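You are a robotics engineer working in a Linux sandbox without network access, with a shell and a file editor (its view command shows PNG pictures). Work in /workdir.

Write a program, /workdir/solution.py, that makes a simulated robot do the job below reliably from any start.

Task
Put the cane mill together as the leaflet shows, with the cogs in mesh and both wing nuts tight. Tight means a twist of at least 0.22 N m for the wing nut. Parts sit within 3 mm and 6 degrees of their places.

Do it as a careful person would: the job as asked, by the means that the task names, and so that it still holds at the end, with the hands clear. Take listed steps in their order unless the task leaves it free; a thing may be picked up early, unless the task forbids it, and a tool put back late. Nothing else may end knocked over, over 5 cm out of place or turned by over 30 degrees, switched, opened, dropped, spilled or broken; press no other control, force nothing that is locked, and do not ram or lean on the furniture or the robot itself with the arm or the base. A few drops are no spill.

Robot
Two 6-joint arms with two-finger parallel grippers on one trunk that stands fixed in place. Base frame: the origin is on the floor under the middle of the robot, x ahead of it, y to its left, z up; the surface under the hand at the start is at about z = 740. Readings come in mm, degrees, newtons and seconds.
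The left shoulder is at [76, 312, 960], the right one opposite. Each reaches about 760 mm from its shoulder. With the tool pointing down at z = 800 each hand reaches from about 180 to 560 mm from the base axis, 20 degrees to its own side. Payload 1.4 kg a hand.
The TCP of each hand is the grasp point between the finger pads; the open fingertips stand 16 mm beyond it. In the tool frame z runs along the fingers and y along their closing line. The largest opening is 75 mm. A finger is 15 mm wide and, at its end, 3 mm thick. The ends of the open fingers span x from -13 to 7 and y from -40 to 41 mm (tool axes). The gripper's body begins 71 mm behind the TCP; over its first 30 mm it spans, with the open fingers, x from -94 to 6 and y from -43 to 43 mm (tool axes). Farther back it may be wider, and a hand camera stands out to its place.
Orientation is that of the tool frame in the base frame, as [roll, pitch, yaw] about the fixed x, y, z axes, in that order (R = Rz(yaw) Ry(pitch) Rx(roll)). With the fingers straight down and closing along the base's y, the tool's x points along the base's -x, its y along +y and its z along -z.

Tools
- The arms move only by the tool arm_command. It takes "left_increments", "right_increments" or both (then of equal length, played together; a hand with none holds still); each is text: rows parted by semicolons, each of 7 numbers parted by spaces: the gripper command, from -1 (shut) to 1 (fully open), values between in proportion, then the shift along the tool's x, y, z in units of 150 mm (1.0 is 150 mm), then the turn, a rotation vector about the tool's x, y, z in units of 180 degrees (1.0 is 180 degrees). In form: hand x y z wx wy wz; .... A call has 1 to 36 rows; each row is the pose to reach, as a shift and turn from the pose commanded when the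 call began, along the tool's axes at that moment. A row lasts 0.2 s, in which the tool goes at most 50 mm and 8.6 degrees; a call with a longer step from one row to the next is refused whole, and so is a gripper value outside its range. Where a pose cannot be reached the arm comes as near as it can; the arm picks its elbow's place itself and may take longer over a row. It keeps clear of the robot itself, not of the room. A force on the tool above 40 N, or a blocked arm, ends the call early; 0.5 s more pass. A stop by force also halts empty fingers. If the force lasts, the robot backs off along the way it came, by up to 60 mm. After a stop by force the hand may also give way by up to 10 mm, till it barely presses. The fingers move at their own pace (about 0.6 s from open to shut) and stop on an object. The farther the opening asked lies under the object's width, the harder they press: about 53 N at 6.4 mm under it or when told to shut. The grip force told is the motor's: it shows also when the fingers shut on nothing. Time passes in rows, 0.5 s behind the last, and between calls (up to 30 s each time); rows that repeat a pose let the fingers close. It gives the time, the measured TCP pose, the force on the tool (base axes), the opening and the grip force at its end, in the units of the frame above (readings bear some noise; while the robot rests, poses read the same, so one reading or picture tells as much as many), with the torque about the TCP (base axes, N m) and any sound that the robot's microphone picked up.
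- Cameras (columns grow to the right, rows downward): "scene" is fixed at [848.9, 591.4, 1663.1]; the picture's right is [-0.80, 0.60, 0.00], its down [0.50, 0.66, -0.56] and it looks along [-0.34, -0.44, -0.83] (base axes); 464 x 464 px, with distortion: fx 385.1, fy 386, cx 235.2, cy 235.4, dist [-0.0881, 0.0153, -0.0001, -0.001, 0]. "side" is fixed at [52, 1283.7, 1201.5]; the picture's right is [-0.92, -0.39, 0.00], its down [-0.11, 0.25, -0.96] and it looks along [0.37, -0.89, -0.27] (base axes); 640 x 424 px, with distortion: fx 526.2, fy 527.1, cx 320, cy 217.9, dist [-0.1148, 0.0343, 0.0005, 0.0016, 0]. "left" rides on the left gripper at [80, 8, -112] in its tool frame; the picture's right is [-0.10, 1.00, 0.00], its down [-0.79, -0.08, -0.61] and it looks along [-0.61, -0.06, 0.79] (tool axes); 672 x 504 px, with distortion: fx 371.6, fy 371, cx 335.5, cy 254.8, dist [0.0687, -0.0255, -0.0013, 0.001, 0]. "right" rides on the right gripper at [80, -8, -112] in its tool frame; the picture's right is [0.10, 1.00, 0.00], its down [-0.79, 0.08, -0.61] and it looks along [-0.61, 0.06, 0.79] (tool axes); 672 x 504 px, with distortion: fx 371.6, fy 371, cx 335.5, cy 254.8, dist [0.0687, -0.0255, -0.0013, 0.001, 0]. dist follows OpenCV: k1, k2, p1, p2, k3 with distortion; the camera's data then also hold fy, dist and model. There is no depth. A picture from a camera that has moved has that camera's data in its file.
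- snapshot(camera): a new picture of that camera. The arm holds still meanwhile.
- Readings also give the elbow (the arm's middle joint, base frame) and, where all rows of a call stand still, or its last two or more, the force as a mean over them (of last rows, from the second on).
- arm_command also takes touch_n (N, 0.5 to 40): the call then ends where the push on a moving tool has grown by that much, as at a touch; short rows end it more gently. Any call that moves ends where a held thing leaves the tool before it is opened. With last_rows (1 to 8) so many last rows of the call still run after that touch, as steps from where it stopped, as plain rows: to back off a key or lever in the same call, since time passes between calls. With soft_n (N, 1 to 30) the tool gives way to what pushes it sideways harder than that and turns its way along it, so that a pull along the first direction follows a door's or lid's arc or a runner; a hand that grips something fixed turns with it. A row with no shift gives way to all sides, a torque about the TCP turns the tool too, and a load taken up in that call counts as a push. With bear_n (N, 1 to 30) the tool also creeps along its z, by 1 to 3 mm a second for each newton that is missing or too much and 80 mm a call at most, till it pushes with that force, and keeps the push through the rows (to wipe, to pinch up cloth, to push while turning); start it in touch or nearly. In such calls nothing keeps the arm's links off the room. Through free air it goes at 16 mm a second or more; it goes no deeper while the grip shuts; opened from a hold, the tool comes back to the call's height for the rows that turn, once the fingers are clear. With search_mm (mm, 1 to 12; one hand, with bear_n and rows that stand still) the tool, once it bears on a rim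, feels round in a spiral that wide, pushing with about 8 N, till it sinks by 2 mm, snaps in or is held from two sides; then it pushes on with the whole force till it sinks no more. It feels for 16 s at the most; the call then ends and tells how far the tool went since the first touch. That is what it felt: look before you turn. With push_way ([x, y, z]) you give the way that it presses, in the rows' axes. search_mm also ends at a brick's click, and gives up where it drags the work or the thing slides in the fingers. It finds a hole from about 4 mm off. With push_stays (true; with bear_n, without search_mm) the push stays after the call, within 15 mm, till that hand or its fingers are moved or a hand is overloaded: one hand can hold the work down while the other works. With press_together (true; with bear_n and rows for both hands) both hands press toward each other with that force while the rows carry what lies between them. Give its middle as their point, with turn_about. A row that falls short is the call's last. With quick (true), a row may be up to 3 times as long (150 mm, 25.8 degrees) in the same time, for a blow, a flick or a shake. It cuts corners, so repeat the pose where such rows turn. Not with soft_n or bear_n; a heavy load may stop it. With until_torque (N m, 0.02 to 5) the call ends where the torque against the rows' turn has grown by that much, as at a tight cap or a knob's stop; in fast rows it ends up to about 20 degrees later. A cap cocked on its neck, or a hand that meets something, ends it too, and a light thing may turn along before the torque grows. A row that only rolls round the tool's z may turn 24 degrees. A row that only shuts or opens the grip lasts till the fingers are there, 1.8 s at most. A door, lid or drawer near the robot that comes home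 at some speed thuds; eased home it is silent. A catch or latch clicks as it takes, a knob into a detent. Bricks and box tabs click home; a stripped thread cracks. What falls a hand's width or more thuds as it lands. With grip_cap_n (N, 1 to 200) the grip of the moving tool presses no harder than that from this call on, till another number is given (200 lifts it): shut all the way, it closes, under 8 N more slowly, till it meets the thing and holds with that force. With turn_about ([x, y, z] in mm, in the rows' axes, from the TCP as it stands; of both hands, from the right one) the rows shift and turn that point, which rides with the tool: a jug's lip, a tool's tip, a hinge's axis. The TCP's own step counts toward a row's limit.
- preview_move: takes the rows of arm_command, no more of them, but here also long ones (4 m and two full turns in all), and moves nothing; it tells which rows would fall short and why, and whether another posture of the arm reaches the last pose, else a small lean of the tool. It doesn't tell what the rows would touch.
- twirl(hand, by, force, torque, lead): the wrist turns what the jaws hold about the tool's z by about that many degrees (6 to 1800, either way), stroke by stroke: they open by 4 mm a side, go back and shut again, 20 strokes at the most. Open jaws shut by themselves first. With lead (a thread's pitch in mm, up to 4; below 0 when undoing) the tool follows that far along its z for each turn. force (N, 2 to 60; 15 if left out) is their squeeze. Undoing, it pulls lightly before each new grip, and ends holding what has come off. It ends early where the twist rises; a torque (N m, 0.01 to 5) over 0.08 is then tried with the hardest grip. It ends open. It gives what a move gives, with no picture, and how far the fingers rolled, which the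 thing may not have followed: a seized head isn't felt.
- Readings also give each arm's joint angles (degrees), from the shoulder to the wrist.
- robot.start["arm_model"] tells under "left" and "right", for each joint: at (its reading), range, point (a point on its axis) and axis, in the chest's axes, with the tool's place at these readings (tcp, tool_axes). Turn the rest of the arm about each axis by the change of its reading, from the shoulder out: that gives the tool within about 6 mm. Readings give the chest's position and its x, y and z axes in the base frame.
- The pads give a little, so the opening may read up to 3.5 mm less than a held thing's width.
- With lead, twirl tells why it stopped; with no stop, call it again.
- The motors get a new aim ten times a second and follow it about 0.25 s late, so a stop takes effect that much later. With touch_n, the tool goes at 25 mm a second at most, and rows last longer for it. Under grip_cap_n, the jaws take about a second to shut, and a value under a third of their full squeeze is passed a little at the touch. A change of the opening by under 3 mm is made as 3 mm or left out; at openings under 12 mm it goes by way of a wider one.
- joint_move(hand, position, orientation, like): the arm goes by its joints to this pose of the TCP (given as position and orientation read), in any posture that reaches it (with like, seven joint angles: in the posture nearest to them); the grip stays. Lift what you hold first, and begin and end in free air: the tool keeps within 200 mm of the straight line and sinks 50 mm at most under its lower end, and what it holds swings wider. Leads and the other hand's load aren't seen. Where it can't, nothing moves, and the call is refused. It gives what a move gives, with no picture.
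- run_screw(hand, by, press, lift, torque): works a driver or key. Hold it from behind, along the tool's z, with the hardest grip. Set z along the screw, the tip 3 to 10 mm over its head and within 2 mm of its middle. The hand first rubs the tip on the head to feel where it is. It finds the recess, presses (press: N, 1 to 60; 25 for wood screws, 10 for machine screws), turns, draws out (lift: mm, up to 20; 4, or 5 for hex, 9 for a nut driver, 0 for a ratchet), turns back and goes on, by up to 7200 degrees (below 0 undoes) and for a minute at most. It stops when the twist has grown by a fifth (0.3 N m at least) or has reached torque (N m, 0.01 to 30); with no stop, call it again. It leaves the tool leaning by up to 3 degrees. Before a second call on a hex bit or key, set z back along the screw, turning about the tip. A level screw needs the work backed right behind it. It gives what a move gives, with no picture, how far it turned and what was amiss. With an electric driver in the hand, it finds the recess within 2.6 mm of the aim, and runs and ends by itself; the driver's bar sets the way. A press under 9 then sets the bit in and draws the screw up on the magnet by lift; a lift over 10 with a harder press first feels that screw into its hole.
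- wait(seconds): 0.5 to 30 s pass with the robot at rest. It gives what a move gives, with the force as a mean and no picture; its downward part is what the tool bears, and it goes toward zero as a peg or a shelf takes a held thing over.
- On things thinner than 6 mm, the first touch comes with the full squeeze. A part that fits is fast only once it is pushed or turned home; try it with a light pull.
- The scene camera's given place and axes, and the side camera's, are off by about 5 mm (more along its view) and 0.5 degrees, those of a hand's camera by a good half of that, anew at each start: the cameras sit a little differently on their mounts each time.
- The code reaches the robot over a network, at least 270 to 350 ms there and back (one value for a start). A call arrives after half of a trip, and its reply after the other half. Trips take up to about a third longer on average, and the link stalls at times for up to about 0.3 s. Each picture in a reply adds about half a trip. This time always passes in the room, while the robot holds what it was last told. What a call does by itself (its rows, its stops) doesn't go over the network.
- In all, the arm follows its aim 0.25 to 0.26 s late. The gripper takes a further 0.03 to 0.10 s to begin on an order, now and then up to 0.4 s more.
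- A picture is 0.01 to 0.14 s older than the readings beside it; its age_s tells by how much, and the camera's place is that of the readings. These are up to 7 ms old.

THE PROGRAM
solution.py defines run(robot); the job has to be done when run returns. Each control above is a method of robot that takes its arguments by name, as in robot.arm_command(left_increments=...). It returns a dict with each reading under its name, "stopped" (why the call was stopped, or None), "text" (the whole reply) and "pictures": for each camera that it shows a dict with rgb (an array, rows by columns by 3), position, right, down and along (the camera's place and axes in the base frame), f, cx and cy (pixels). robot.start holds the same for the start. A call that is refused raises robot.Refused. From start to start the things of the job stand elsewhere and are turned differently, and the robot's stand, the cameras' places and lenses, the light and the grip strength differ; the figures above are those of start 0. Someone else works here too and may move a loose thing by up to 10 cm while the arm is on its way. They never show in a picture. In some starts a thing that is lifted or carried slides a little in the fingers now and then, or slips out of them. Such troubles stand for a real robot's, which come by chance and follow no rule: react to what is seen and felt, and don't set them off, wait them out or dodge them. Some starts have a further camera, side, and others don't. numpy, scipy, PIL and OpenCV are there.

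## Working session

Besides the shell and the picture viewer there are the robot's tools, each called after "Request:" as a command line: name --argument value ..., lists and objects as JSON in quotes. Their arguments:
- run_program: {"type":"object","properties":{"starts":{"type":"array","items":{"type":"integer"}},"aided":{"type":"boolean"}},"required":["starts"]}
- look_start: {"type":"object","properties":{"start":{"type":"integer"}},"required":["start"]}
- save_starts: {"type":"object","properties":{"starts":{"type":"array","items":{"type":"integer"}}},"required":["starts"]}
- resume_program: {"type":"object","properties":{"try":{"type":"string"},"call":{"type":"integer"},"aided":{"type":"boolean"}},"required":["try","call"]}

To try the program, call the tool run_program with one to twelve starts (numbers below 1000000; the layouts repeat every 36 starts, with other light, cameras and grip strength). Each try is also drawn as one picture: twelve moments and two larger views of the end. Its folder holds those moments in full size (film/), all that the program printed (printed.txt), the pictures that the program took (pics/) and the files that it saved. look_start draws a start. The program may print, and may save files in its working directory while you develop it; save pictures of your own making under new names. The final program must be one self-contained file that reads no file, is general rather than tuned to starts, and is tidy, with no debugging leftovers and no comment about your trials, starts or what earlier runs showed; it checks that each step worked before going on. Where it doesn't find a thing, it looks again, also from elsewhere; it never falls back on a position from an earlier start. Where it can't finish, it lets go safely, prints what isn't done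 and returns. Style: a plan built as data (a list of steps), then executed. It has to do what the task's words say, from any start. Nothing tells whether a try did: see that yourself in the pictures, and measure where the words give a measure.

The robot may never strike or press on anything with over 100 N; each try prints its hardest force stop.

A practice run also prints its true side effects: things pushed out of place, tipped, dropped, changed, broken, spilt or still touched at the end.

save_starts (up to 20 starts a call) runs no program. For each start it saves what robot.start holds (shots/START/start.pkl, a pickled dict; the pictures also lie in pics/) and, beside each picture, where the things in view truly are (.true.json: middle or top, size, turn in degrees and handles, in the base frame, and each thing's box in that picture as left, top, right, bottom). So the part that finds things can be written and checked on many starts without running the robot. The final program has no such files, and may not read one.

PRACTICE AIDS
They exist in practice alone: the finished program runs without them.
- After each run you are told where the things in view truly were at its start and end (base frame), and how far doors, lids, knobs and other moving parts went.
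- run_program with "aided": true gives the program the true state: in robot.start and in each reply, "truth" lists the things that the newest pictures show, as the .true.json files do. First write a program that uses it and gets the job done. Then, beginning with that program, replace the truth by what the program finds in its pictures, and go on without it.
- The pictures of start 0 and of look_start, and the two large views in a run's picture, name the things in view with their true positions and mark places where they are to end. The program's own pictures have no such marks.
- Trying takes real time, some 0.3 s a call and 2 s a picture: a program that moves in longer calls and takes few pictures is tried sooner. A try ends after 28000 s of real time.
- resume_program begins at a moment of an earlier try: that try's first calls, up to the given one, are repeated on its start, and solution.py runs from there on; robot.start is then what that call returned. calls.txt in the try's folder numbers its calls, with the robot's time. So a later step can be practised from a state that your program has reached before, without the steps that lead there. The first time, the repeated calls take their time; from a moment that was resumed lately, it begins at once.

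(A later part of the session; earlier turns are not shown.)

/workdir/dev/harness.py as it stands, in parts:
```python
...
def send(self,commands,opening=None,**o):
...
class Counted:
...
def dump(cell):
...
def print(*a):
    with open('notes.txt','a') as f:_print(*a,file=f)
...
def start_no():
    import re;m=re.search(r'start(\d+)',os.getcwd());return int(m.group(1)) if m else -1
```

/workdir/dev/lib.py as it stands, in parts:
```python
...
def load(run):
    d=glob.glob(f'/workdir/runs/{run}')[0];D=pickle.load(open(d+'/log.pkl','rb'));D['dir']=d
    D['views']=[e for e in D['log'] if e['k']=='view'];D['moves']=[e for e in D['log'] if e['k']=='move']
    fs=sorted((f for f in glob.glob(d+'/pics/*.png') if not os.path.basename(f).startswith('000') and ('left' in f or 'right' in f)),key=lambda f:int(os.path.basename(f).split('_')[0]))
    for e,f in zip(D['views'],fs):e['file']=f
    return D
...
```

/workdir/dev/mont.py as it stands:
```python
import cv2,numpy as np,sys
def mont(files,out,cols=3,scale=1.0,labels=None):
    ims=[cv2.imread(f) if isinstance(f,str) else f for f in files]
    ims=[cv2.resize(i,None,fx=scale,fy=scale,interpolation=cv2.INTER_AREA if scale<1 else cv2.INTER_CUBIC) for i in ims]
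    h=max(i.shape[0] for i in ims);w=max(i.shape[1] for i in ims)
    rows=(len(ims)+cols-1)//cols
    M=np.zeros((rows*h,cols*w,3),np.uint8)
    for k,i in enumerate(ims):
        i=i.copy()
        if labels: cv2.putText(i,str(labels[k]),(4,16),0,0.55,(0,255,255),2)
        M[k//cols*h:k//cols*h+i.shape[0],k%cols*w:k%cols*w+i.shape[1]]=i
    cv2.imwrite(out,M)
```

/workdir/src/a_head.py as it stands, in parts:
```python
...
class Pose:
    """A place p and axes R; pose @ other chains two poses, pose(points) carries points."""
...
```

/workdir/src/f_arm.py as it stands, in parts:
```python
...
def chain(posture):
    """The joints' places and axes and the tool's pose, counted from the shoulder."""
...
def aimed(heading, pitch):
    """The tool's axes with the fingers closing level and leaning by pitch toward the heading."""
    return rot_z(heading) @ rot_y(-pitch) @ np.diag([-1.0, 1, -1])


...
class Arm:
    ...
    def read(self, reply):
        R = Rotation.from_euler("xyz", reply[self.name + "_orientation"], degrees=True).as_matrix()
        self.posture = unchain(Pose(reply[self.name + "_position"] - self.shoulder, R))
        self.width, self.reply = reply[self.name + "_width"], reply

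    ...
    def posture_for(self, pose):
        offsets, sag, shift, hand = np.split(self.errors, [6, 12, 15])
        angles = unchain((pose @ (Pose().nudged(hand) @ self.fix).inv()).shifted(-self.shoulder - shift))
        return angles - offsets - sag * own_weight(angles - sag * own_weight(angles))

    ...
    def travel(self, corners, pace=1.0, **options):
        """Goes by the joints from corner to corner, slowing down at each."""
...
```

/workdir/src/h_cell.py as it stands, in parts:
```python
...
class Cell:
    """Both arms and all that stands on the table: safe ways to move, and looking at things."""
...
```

View /workdir/dev/m0.png

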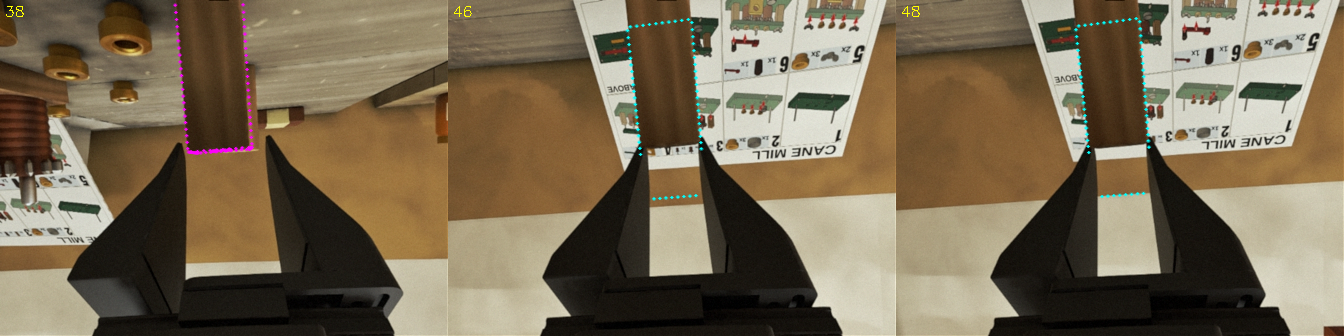

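```bash
cd /workdir; cat > solution.py <<'EOF'
exec(open('/workdir/dev/lib.py').read());exec(open('/workdir/dev/harness.py').read())
def run(robot):
    cell=Cell(Counted(robot));arm=cell.arms['left' if start_no()%2 else 'right'];rng=np.random.default_rng(start_no());W=vec(0,0,0,1,1,1);R=[]
    arm.travel([arm.posture_for(Pose((480,200*arm.side,980),aimed(-12*arm.side,32)))],rest=3);q0=arm.posture.copy();base=q0+arm.bias*(1-W);arm.send([base]*3)
    for scheme in ('step','kick','back','dither1','dither2','dither3'):
        for k in range(13):
            q=arm.posture;goal=q0+rng.uniform(-.7,.7,6);d=(goal-q)*W;w=np.sign(d);mid=np.where(W>0,goal,base)
            if scheme=='step':rows=[mid+w*.6]*4
            if scheme=='kick':rows=[mid+w*1.3]+[mid+w*.5]*3
            if scheme=='back':rows=[mid+W*2.0]*3+[mid-W*.6]*4
            if scheme=='dither1':rows=[mid+w*a for a in (1.6,-1.5,1.4,-1.3,1.2,-1.1,1.0,-.8,0)]
            if scheme=='dither2':rows=[mid+w*a for a in (2.6,-2.4,2.2,-2.0,1.8,-1.6,1.4,-1.0,0)]
            if scheme=='dither3':rows=[mid+w*a for a in (1.3,1.3,-1.1,-1.1,.95,.95,-.8,-.8,0)]
            arm.send(rows);R.append((scheme,q,goal,arm.posture,chain(arm.posture)[2].p-chain(np.where(W>0,goal,q))[2].p))
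    pickle.dump(R,open('id.pkl','wb'))
EOF
```

```text
(no output)
```

Request:
run_program --starts '[4,33,7]'

```text
start 4: the program ran to its end; ended at 191 s after 80 calls; force stops 0; side effects: none; picture: runs/019_start4/film.png
truly, at the start (base frame, mm): brass bush middle [409.0, 351.0, 749.0], turned -99.0 degrees; brass bush middle [527.0, 360.0, 749.0], turned -101.0 degrees; brass bush middle [621.0, 356.0, 749.0], turned -74.0 degrees; brass bush middle [402.0, 412.0, 749.0], turned -64.0 degrees; brass bush middle [457.0, 397.0, 749.0], turned -107.0 degrees; brass bush middle [560.0, 429.0, 749.0], turned -62.0 degrees; long drive roller middle [549.0, 258.0, 819.0], turned -75.0 degrees; side roller middle [464.0, 235.0, 803.0], turned -75.0 degrees; side roller middle [634.0, 280.0, 803.0], turned -75.0 degrees; mill post middle [474.0, 482.0, 781.0], turned -95.0 degrees; mill post middle [570.0, 497.0, 781.0], turned -116.0 degrees; green top beam middle [531.0, -147.0, 749.0], turned 3.0 degrees; cane guide middle [702.0, -256.0, 771.0], turned -67.0 degrees; juice strainer middle [578.0, -287.0, 752.0], turned -64.0 degrees; red crank middle [550.0, -217.0, 761.0], turned 1.0 degrees; crank grip middle [428.0, -364.0, 763.0], turned -104.0 degrees
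truly, at the end (base frame, mm): brass bush middle [409.0, 351.0, 749.0], turned -99.0 degrees; brass bush middle [527.0, 360.0, 749.0], turned -101.0 degrees; brass bush middle [621.0, 356.0, 749.0], turned -74.0 degrees; brass bush middle [402.0, 412.0, 749.0], turned -64.0 degrees; brass bush middle [457.0, 397.0, 749.0], turned -107.0 degrees; brass bush middle [560.0, 429.0, 749.0], turned -62.0 degrees; long drive roller middle [549.0, 258.0, 819.0], turned -75.0 degrees; side roller middle [464.0, 235.0, 803.0], turned -75.0 degrees; side roller middle [634.0, 280.0, 803.0], turned -75.0 degrees; mill post middle [474.0, 482.0, 781.0], turned -95.0 degrees; mill post middle [570.0, 497.0, 781.0], turned -116.0 degrees; green top beam middle [531.0, -147.0, 749.0], turned 3.0 degrees; cane guide middle [702.0, -256.0, 771.0], turned -67.0 degrees; juice strainer middle [578.0, -287.0, 752.0], turned -64.0 degrees; red crank middle [550.0, -217.0, 761.0], turned 1.0 degrees; crank grip middle [428.0, -364.0, 763.0], turned -104.0 degrees

start 33: the program ran to its end; ended at 193 s after 80 calls; force stops 0; side effects: none; picture: runs/019_start33/film.png
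truly, at the start (base frame, mm): brass bush middle [381.0, 360.0, 749.0], turned -115.0 degrees; brass bush middle [478.0, 365.0, 749.0], turned -66.0 degrees; brass bush middle [629.0, 372.0, 749.0], turned -102.0 degrees; brass bush middle [351.0, 434.0, 749.0], turned -58.0 degrees; brass bush middle [436.0, 442.0, 749.0], turned -121.0 degrees; brass bush middle [679.0, 414.0, 749.0], turned -90.0 degrees; long drive roller middle [485.0, 250.0, 819.0], turned -106.0 degrees; side roller middle [400.0, 274.0, 803.0], turned -106.0 degrees; side roller middle [570.0, 226.0, 803.0], turned -106.0 degrees; mill post middle [516.0, 527.0, 781.0], turned -119.0 degrees; mill post middle [509.0, 435.0, 781.0], turned -80.0 degrees; green top beam middle [513.0, -162.0, 749.0], turned -3.0 degrees; cane guide middle [618.0, -322.0, 771.0], turned -116.0 degrees; juice strainer middle [533.0, -335.0, 752.0], turned -121.0 degrees; red crank middle [558.0, -237.0, 761.0], turned -15.0 degrees; crank grip middle [474.0, -313.0, 763.0], turned -95.0 degrees
truly, at the end (base frame, mm): brass bush middle [381.0, 360.0, 749.0], turned -115.0 degrees; brass bush middle [478.0, 365.0, 749.0], turned -66.0 degrees; brass bush middle [629.0, 372.0, 749.0], turned -102.0 degrees; brass bush middle [351.0, 434.0, 749.0], turned -58.0 degrees; brass bush middle [436.0, 442.0, 749.0], turned -121.0 degrees; brass bush middle [679.0, 414.0, 749.0], turned -90.0 degrees; long drive roller middle [485.0, 250.0, 819.0], turned -106.0 degrees; side roller middle [400.0, 274.0, 803.0], turned -106.0 degrees; side roller middle [570.0, 226.0, 803.0], turned -106.0 degrees; mill post middle [516.0, 527.0, 781.0], turned -119.0 degrees; mill post middle [509.0, 435.0, 781.0], turned -80.0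 degrees; green top beam middle [513.0, -162.0, 749.0], turned -3.0 degrees; cane guide middle [618.0, -322.0, 771.0], turned -116.0 degrees; juice strainer middle [533.0, -335.0, 752.0], turned -121.0 degrees; red crank middle [558.0, -237.0, 761.0], turned -15.0 degrees; crank grip middle [474.0, -313.0, 763.0], turned -95.0 degrees

start 7: the program ran to its end; ended at 192 s after 80 calls; force stops 0; side effects: none; picture: runs/019_start7/film.png
truly, at the start (base frame, mm): brass bush middle [480.0, 359.0, 749.0], turned -98.0 degrees; brass bush middle [555.0, 370.0, 749.0], turned -102.0 degrees; brass bush middle [677.0, 340.0, 749.0], turned -60.0 degrees; brass bush middle [428.0, 438.0, 749.0], turned -88.0 degrees; brass bush middle [500.0, 437.0, 749.0], turned -91.0 degrees; brass bush middle [615.0, 402.0, 749.0], turned -94.0 degrees; long drive roller middle [507.0, 278.0, 819.0], turned -97.0 degrees; side roller middle [420.0, 289.0, 803.0], turned -97.0 degrees; side roller middle [594.0, 266.0, 803.0], turned -97.0 degrees; mill post middle [432.0, 386.0, 781.0], turned -94.0 degrees; mill post middle [585.0, 483.0, 781.0], turned -58.0 degrees; green top beam middle [504.0, -149.0, 749.0], turned -4.0 degrees; cane guide middle [676.0, -289.0, 771.0], turned -124.0 degrees; juice strainer middle [439.0, -371.0, 752.0], turned -91.0 degrees; red crank middle [521.0, -231.0, 761.0], turned 16.0 degrees; crank grip middle [517.0, -402.0, 763.0], turned -65.0 degrees
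truly, at the end (base frame, mm): brass bush middle [480.0, 359.0, 749.0], turned -98.0 degrees; brass bush middle [555.0, 370.0, 749.0], turned -102.0 degrees; brass bush middle [677.0, 340.0, 749.0], turned -60.0 degrees; brass bush middle [428.0, 438.0, 749.0], turned -88.0 degrees; brass bush middle [500.0, 437.0, 749.0], turned -91.0 degrees; brass bush middle [615.0, 402.0, 749.0], turned -94.0 degrees; long drive roller middle [507.0, 278.0, 819.0], turned -97.0 degrees; side roller middle [420.0, 289.0, 803.0], turned -97.0 degrees; side roller middle [594.0, 266.0, 803.0], turned -97.0 degrees; mill post middle [432.0, 386.0, 781.0], turned -94.0 degrees; mill post middle [585.0, 483.0, 781.0], turned -58.0 degrees; green top beam middle [504.0, -149.0, 749.0], turned -4.0 degrees; cane guide middle [676.0, -289.0, 771.0], turned -124.0 degrees; juice strainer middle [439.0, -371.0, 752.0], turned -91.0 degrees; red crank middle [521.0, -231.0, 761.0], turned 16.0 degrees; crank grip middle [517.0, -402.0, 763.0], turned -65.0 degrees
```

```bash
cd /workdir; python - <<'EOF'
import pickle,numpy as np,glob
np.set_printoptions(suppress=True,linewidth=200,precision=2)
for f in sorted(glob.glob('runs/019_*/id.pkl')):
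    R=pickle.load(open(f,'rb'));print(f)
    for s in dict.fromkeys(r[0] for r in R):
        X=[r for r in R if r[0]==s][1:];d=np.array([r[2]-r[1] for r in X])[:,3:];e=np.array([r[3]-r[2] for r in X])[:,3:];t=np.array([r[4] for r in X]);o=np.array([r[3]-r[1] for r in X])[:,:3]
        res=[]
        for j in range(3):
            A=np.c_[np.ones(len(d)),d[:,j],np.sign(d[:,j])];c=np.linalg.lstsq(A,e[:,j],rcond=None)[0];res.append(np.r_[c,(e[:,j]-A@c).std()*1.15])
        print(f'{s:8}','sd',e.std(0),'tip sd',t.std(0),'others',o.std(0),'fit',*res)
EOF
```

```text
runs/019_start33/id.pkl
step     sd [0.22 0.07 0.13] tip sd [0.99 0.34 0.44] others [0.04 0.07 0.09] fit [ 0.08 -0.23 -0.05  0.17] [-0.05 -0.09 -0.01  0.05] [ 0.04  0.29 -0.09  0.12]
kick     sd [0.14 0.21 0.2 ] tip sd [0.7  0.62 0.26] others [0.05 0.04 0.06] fit [ 0.05 -0.13  0.14  0.13] [ 0.06 -0.15  0.27  0.13] [ 0.04 -0.17  0.25  0.1 ]
back     sd [0.19 0.15 0.12] tip sd [0.84 0.36 0.36] others [0.07 0.04 0.07] fit [ 0.13  0.23 -0.09  0.2 ] [ 0.02 -0.07 -0.05  0.14] [ 0.03 -0.07  0.08  0.13]
dither1  sd [0.22 0.09 0.07] tip sd [0.85 0.51 0.44] others [0.05 0.04 0.07] fit [ 0.03 -0.49  0.08  0.11] [-0.02 -0.27  0.09  0.08] [ 0.01 -0.19  0.07  0.05]
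dither2  sd [0.11 0.07 0.06] tip sd [0.57 0.52 0.28] others [0.05 0.07 0.12] fit [ 0.15  0.01 -0.03  0.12] [-0.02  0.03 -0.04  0.08] [-0.01  0.02 -0.05  0.05]
dither3  sd [0.08 0.14 0.1 ] tip sd [0.52 0.46 0.29] others [0.05 0.06 0.1 ] fit [ 0.12 -0.15  0.05  0.08] [-0.03  0.06 -0.12  0.11] [-0.02 -0.12  0.05  0.09]
runs/019_start4/id.pkl
step     sd [0.31 0.17 0.13] tip sd [1.08 0.49 0.44] others [0.04 0.06 0.1 ] fit [ 0.06 -0.26 -0.11  0.22] [ 0.05 -0.28  0.19  0.15] [ 0.14 -0.01  0.09  0.11]
kick     sd [0.22 0.21 0.28] tip sd [0.68 1.04 0.35] others [0.09 0.05 0.06] fit [-0.13 -0.4   0.24  0.21] [ 0.05 -0.16  0.31  0.07] [ 0.07 -0.28  0.38  0.17]
back     sd [0.24 0.16 0.11] tip sd [0.94 0.58 0.53] others [0.1  0.04 0.07] fit [ 0.18  0.22 -0.13  0.26] [-0.16 -0.15  0.04  0.17] [-0.18 -0.02 -0.04  0.11]
dither1  sd [0.19 0.11 0.07] tip sd [0.84 0.79 0.43] others [0.11 0.03 0.06] fit [-0.   -0.15 -0.05  0.15] [ 0.05  0.   -0.07  0.1 ] [0.05 0.04 0.01 0.08]
dither2  sd [0.13 0.11 0.1 ] tip sd [0.52 1.07 0.19] others [0.15 0.04 0.05] fit [-0.02 -0.04  0.09  0.13] [ 0.02  0.01 -0.03  0.12] [ 0.02 -0.01 -0.03  0.11]
dither3  sd [0.15 0.22 0.16] tip sd [0.57 0.92 0.27] others [0.15 0.04 0.08] fit [ 0.1  -0.13  0.    0.16] [ 0.03 -0.08 -0.16  0.11] [ 0.04 -0.11 -0.07  0.13]
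runs/019_start7/id.pkl
step     sd [0.25 0.15 0.13] tip sd [0.98 0.46 0.51] others [0.06 0.05 0.09] fit [ 0.19 -0.41  0.12  0.21] [-0.   -0.16  0.11  0.15] [ 0.02 -0.04  0.01  0.15]
kick     sd [0.27 0.21 0.28] tip sd [0.79 1.14 0.42] others [0.08 0.04 0.05] fit [ 0.03 -0.42  0.09  0.24] [ 0.   -0.13  0.23  0.11] [-0.04 -0.12  0.3   0.13]
back     sd [0.2  0.16 0.19] tip sd [0.59 0.51 0.39] others [0.07 0.04 0.09] fit [ 0.38  0.12 -0.16  0.21] [ 0.12 -0.1  -0.07  0.14] [-0.08  0.29 -0.07  0.2 ]
dither1  sd [0.17 0.12 0.08] tip sd [0.81 0.46 0.35] others [0.08 0.06 0.08] fit [ 0.02 -0.4   0.07  0.1 ] [-0.   -0.2   0.06  0.13] [-0.02 -0.1   0.    0.07]
dither2  sd [0.18 0.09 0.1 ] tip sd [0.63 0.98 0.27] others [0.14 0.04 0.07] fit [-0.02  0.13 -0.16  0.19] [0.12 0.04 0.02 0.09] [ 0.09  0.06 -0.06  0.1 ]
dither3  sd [0.22 0.14 0.16] tip sd [0.68 0.78 0.29] others [0.09 0.04 0.09] fit [ 0.04  0.06 -0.07  0.25] [ 0.13  0.19 -0.19  0.09] [ 0.01  0.01 -0.11  0.14]
```

```bash
cd /workdir; ls; ls src dev runs; wc -l src/*; cat solution.py; cat dev/lib.py dev/harness.py
```

```text
dev
pics
runs
shots
solution.py
src
start0
dev:
S5.pkl
__pycache__
an1.py
an2.py
bed.pkl
beds0.pkl
col.pkl
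fake.py
fitarm.py
fitbed.py
fitfinger.py
fitfinger0.py
fitnut.py
fitparts.py
fitparts2.py
fitparts3.py
frame5.py
harness.py
kin0.py
lg.py
lib.py
m0.png
m1.png
m2.png
mont.py
sba.py
t1.py
t2.py
t3.py
views5.pkl
views5t.pkl
vw.py
x1.py
x2.py
xp.py

runs:
002_start1
004_start0
005_start0
006_start0
006_start2
006_start3
007_start0
007_start2
008_start0
009_start1
009_start10
009_start11
009_start12
009_start14
009_start2
009_start22
009_start25
009_start3
009_start35
009_start4
009_start7
010_start13
010_start24
010_start30
010_start33
010_start4
010_start7
011_start24
011_start33
011_start4
012_start24
012_start4
013_start24
013_start4
014_start4
015_start4
016_start13
016_start30
016_start33
016_start4
016_start7
017_start4
018_start13
018_start24
018_start30
018_start33
018_start4
018_start7
019_start33
019_start4
019_start7

src:
a_head.py
b_solids.py
c_models.py
d_vision.py
e_fit.py
f_arm.py
g_find.py
h_cell.py
i_survey.py
j_grasp.py
k_put.py
  100 src/a_head.py
  162 src/b_solids.py
  108 src/c_models.py
  186 src/d_vision.py
   91 src/e_fit.py
  280 src/f_arm.py
   81 src/g_find.py
  124 src/h_cell.py
  140 src/i_survey.py
  114 src/j_grasp.py
   67 src/k_put.py
 1453 total
exec(open('/workdir/dev/lib.py').read());exec(open('/workdir/dev/harness.py').read())
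def run(robot):
    cell=Cell(Counted(robot));arm=cell.arms['left' if start_no()%2 else 'right'];rng=np.random.default_rng(start_no());W=vec(0,0,0,1,1,1);R=[]
    arm.travel([arm.posture_for(Pose((480,200*arm.side,980),aimed(-12*arm.side,32)))],rest=3);q0=arm.posture.copy();base=q0+arm.bias*(1-W);arm.send([base]*3)
    for scheme in ('step','kick','back','dither1','dither2','dither3'):
        for k in range(13):
            q=arm.posture;goal=q0+rng.uniform(-.7,.7,6);d=(goal-q)*W;w=np.sign(d);mid=np.where(W>0,goal,base)
            if scheme=='step':rows=[mid+w*.6]*4
            if scheme=='kick':rows=[mid+w*1.3]+[mid+w*.5]*3
            if scheme=='back':rows=[mid+W*2.0]*3+[mid-W*.6]*4
            if scheme=='dither1':rows=[mid+w*a for a in (1.6,-1.5,1.4,-1.3,1.2,-1.1,1.0,-.8,0)]
            if scheme=='dither2':rows=[mid+w*a for a in (2.6,-2.4,2.2,-2.0,1.8,-1.6,1.4,-1.0,0)]
            if scheme=='dither3':rows=[mid+w*a for a in (1.3,1.3,-1.1,-1.1,.95,.95,-.8,-.8,0)]
            arm.send(rows);R.append((scheme,q,goal,arm.posture,chain(arm.posture)[2].p-chain(np.where(W>0,goal,q))[2].p))
    pickle.dump(R,open('id.pkl','wb'))
"""loads the source pieces as one namespace"""
import glob,sys,os
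os.environ.setdefault('OPENBLAS_NUM_THREADS','1')
for _f in sorted(glob.glob('/workdir/src/[a-y]_*.py')): exec(compile(open(_f).read(),_f,'exec'),globals())
sys.path.insert(0,'/workdir/dev')
import pickle
from mont import mont
np.set_printoptions(suppress=True,linewidth=200,precision=2)
def overlay(view,things,scene=None,s=2,crop=None,cols=None,pad=25,size=None):
    allp=[]
    for t in things:
        p,tn,w=visible_edges(view,t,scene or things)
        allp.append(view.project(t.pose(p))[0])
    if crop=='auto':
        a=np.vstack(allp) if sum(map(len,allp)) else np.array([[300,200.]]);c=(a.min(0)+a.max(0))/2;r=(a.max(0)-a.min(0)).max()/2+pad;crop=(c[0]-r,c[1]-r,c[0]+r,c[1]+r)
    x0,y0,x1,y1=crop or (0,0,*view.size)
    if size: s=size/(x1-x0)
    M=np.array([[s,0,-x0*s],[0,s,-y0*s]],float)
    im=cv2.warpAffine(np.ascontiguousarray(view.rgb[:,:,::-1]),M,(int(round((x1-x0)*s)),int(round((y1-y0)*s))),flags=cv2.INTER_CUBIC)
    for k,uv in enumerate(allp):
        for u in uv: cv2.circle(im,tuple(int(v) for v in (u-[x0,y0])*s*16),16,(cols or [(255,0,255),(255,255,0),(0,255,255)])[k%len(cols or 'abc')],-1,cv2.LINE_AA,4)
    return im
def dimfit(views,build,D,free,cams=None,reaches=(4,3,2,1.5,1,1,.8,.8),prior=3.0,camsig=(1,.2),verbose=True,poses=None):
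    """build(D)->list of things (or build(D,i) per view); fits D[free] and camera poses"""
    P0=[v.pose for v in views];D0=dict(D);n=len(free);nc=len(views) if cams else 0
    for reach in reaches:
        T=build(D);Td=[build({**D,k:D[k]+1e-3}) for k in free]
        H=np.zeros((n+6*nc,)*2);g=np.zeros(n+6*nc);res=[]
        for i,v in enumerate(views):
            Ti=T[i] if isinstance(T[0],list) else T;Tdi=[x[i] if isinstance(T[0],list) else x for x in Td]
            for j,t in enumerate(Ti):
                if getattr(t,'passive',False):continue
                p,tn,w=t.model.edges(t.pose.inv()(v.pose.p));k=w>0;P=t.pose(p);k[k]=v.shows(P[k],Ti)
                if k.sum()<3:continue
                uv,nn,off,conf=match_edges(v,P[k],tn[k]@t.pose.R.T,reach);sl=edge_slopes(v,P[k],nn)
                J=np.zeros((k.sum(),n+6*nc))
                for a,x in enumerate(Tdi):
                    p2=x[j].pose(x[j].model.edges(x[j].pose.inv()(v.pose.p))[0])
                    if len(p2)==len(P):
                        d=(p2[k]-P[k])/1e-3
                        if len(d) and abs(d).max()<20:J[:,a]=(d*sl).sum(1)
                if cams:J[:,n+6*i:n+6*i+6]=-step_slopes(sl,P[k],v.pose.p)
                W=w[k]*conf/(1+(off/(0.5*reach))**2)**2/0.5**2
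                H+=J.T@(J*W[:,None]);g+=J.T@(W*off);res.append(off[conf>.5])
        pw=np.r_[np.full(n,prior**-2.),np.tile([camsig[0]**-2.]*3+[camsig[1]**-2.]*3,nc)]
        e=np.r_[[D[k]-D0[k] for k in free],np.ravel([v.pose.minus(p) for v,p in zip(views,P0)][:nc])]
        H+=np.diag(pw);d=np.linalg.solve(H,g-pw*e)
        for a,k in enumerate(free):D[k]+=d[a]
        for i in range(nc):views[i].pose=views[i].pose.nudged(d[n+6*i:n+6*i+6])
    sd=np.sqrt(np.diag(np.linalg.inv(H)))
    if verbose:print('med|res|',np.median(abs(np.concatenate(res))).round(3),' '.join(f'{k}={D[k]:.2f}({s:.2f})' for k,s in zip(free,sd)))
    return D
import json
def load(run):
    d=glob.glob(f'/workdir/runs/{run}')[0];D=pickle.load(open(d+'/log.pkl','rb'));D['dir']=d
    D['views']=[e for e in D['log'] if e['k']=='view'];D['moves']=[e for e in D['log'] if e['k']=='move']
    fs=sorted((f for f in glob.glob(d+'/pics/*.png') if not os.path.basename(f).startswith('000') and ('left' in f or 'right' in f)),key=lambda f:int(os.path.basename(f).split('_')[0]))
    for e,f in zip(D['views'],fs):e['file']=f
    return D
def getview(D,e):
    f=e['file'];p=json.load(open(f[:-3]+'json'));p['rgb']=cv2.imread(f)[:,:,::-1]
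    v=View(p);v.pose=Pose(e['p'],e['R']);v.screens=[(hand_model(round(e['width'])),Pose(*e['mount']).inv(),1.5)];return v
def things_of(L): return [Thing(k,Pose(p,R)) for k,p,R in L if k in MODELS]
NAMES={'brass bush':'bush','long drive roller':'drive roller','side roller':'side roller','mill post':'post','green top beam':'beam','cane guide':'guide','juice strainer':'strainer','red crank':'crank','crank grip':'grip'}
def truth(s,bed=None):
    T=json.load(open(f'/workdir/shots/{s%36}/pics/000_scene.true.json'));T=T.get('things',T);out=[]
    W=(bed@upright(520,40,774,-90).inv()) if bed else Pose()
    for t in T:
        k=NAMES[t['name']];p=upright(*t['centre'][:2],t['foot_top_z'][0],t['yaw'])
        if k=='crank':p=p@upright(-57.5,0,0)
        out.append(Thing(k,W@p))
    R=[t for t in out if t.kind=='drive roller']
    if R: out.append(Thing('rack',R[0].pose@upright(0,0,-6,90)))
    return out
def survey_views(D):
    V=[]
    for e in D['views']:
        v=getview(D,e)
        if abs(v.on_level([[336,120]],774)[0][1])>220:V.append(v)
    return V
"""logging around the source pieces; exec'd into the solution namespace"""
import time,pickle,traceback,sys
LOG=[];T0=time.time()
_send,_snap=Arm.send,Arm.snapshot
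def send(self,commands,opening=None,**o):
    q0=self.posture;r=_send(self,commands,opening,**o)
    p=self.reply;n=self.name
    LOG.append(dict(k='move',arm=n,t=p['t'],rows=len(commands),q0=q0,q=self.posture,sent=self.sent,ways=self.ways.copy(),bias=self.bias.copy(),band=self.band.copy(),width=self.width,held=self.held and self.held.kind,tool=self.tool.p,toolR=self.tool.R,
      force=p.get(n+'_mean force',p[n+'_wrist_force']),moment=p[n+'_moment'],text=[l for l in p['text'].split('\n') if not l.startswith(('left_','right_','chest','t:','left joints','right joints'))],caller=[f.name for f in traceback.extract_stack(limit=5)[:-1]],call=self.robot.n))
    for k in p:
        if 'reach' in k or 'sound' in k or 'heard' in k: print('!!',k,p[k])
    if r:print('      stopped',r[:90],[v for k,v in p.items() if 'first touch' in k])
    return r
def snapshot(self):
    v=_snap(self)
    for e in [e for e in LOG if 'view' in e][:-20]:freeze(e)
    LOG.append(dict(k='view',arm=self.name,view=v,q=self.posture,width=self.width,call=self.robot.n,t=self.reply['t'],mount=(self.mount.p,self.mount.R),p0=(v.pose.p,v.pose.R),caller=[f.name for f in traceback.extract_stack(limit=5)[:-1]]));return v
def freeze(e):
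    v=e.pop('view');e.update(p=v.pose.p,R=v.pose.R,things=getattr(v,'things',None))
Arm.send,Arm.snapshot=send,snapshot
class Counted:
    def __init__(s,r):s.r=r;s.n=0;s.start=r.start;s.Refused=r.Refused
    def __getattr__(s,k):
        f=getattr(s.r,k)
        def g(**a):
            s.n+=1;return f(**a)
        return g
def dump(cell):
    out=[]
    for e in LOG:
        e=dict(e)
        if 'view' in e:freeze(e)
        out.append(e)
    pickle.dump(dict(log=out,arms={n:dict(errors=a.errors) for n,a in cell.arms.items()},things=[(t.kind,t.pose.p,t.pose.R) for t in cell.things],bed=cell.bed and (cell.bed.pose.p,cell.bed.pose.R)),open('log.pkl','wb'))
    print('real',round(time.time()-T0),'cpu',round(time.process_time()),'MB',__import__('resource').getrusage(0).ru_maxrss//1000)

_fit=fit
def fit(views,things,scene,spreads,reaches):
    r=_fit(views,things,scene,spreads,reaches)
    for v in views:
        d=dict(getattr(v,'td',{}));d.update({id(t):(t.kind,t.pose.p,t.pose.R) for t in things});v.td=d;v.things=list(d.values())
    return r
def say(*a):print(*[np.round(x,1) if isinstance(x,(np.ndarray,float,np.floating)) else x for x in a])
def _pk(v):return ('P',v.p,v.R) if isinstance(v,Pose) else v
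def _up(v):return Pose(v[1],v[2]) if isinstance(v,tuple) and v and isinstance(v[0],str) and v[0]=='P' else v
def save(cell,name,**more):
    T=cell.things;A={n:{k:_pk(v) for k,v in a.__dict__.items() if k not in('robot','reply','held')}|{'held':T.index(a.held) if a.held else None} for n,a in cell.arms.items()}
    pickle.dump(dict(call=cell.robot.n,things=[{k:_pk(v) for k,v in t.__dict__.items() if k!='model' and not isinstance(v,Thing)} for t in T],arms=A,more={k:_pk(v) for k,v in more.items()}),open(f'cp_{name}.pkl','wb'))
def restore(robot,path):
    S=pickle.load(open(glob.glob(path)[0],'rb'));robot=Counted(robot);robot.n=S['call'];c=Cell.__new__(Cell);c.robot=robot;c.dice=np.random.default_rng(1);c.things=[];c.arms={}
    for d in S['things']:
        t=Thing(d['kind'],None);t.__dict__.update({k:_up(v) for k,v in d.items()});c.things.append(t)
    c.bed=c.things[0]
    for n,d in S['arms'].items():
        a=c.arms[n]=Arm.__new__(Arm);a.__dict__.update({k:_up(v) for k,v in d.items()});a.robot=robot;a.held=None if d['held'] is None else c.things[d['held']];a.read(robot.start)
    return c,{k:_up(v) for k,v in S['more'].items()}
_print=print
def print(*a):
    with open('notes.txt','a') as f:_print(*a,file=f)
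CELL=[]
def note(what,*a):
    cell=CELL[0];B=cell.bed.pose.R;out=[]
    for x in a:
        if isinstance(x,Pose):
            arm=[r for r in cell.arms.values() if r.held][0];d=(arm.tool@arm.grasp).minus(x);out+=[np.r_[d[:3]@B],np.r_[d[3:]@B],'F',np.array(arm.reply[arm.name+'_wrist_force'])]
        elif isinstance(x,tuple):out+=[round(float(y),2) for y in x]
        else:out.append(x)
    say('   ',cell.robot.n,round(max(r.reply['t'] for r in cell.arms.values())),what,*out)
_cinit=Cell.__init__
def cinit(self,robot):_cinit(self,robot);CELL[:]=[self]
Cell.__init__=cinit
_restore=restore
def restore(robot,path):
    c,M=_restore(robot,path);CELL[:]=[c];return c,M
def start_no():
    import re;m=re.search(r'start(\d+)',os.getcwd());return int(m.group(1)) if m else -1
```

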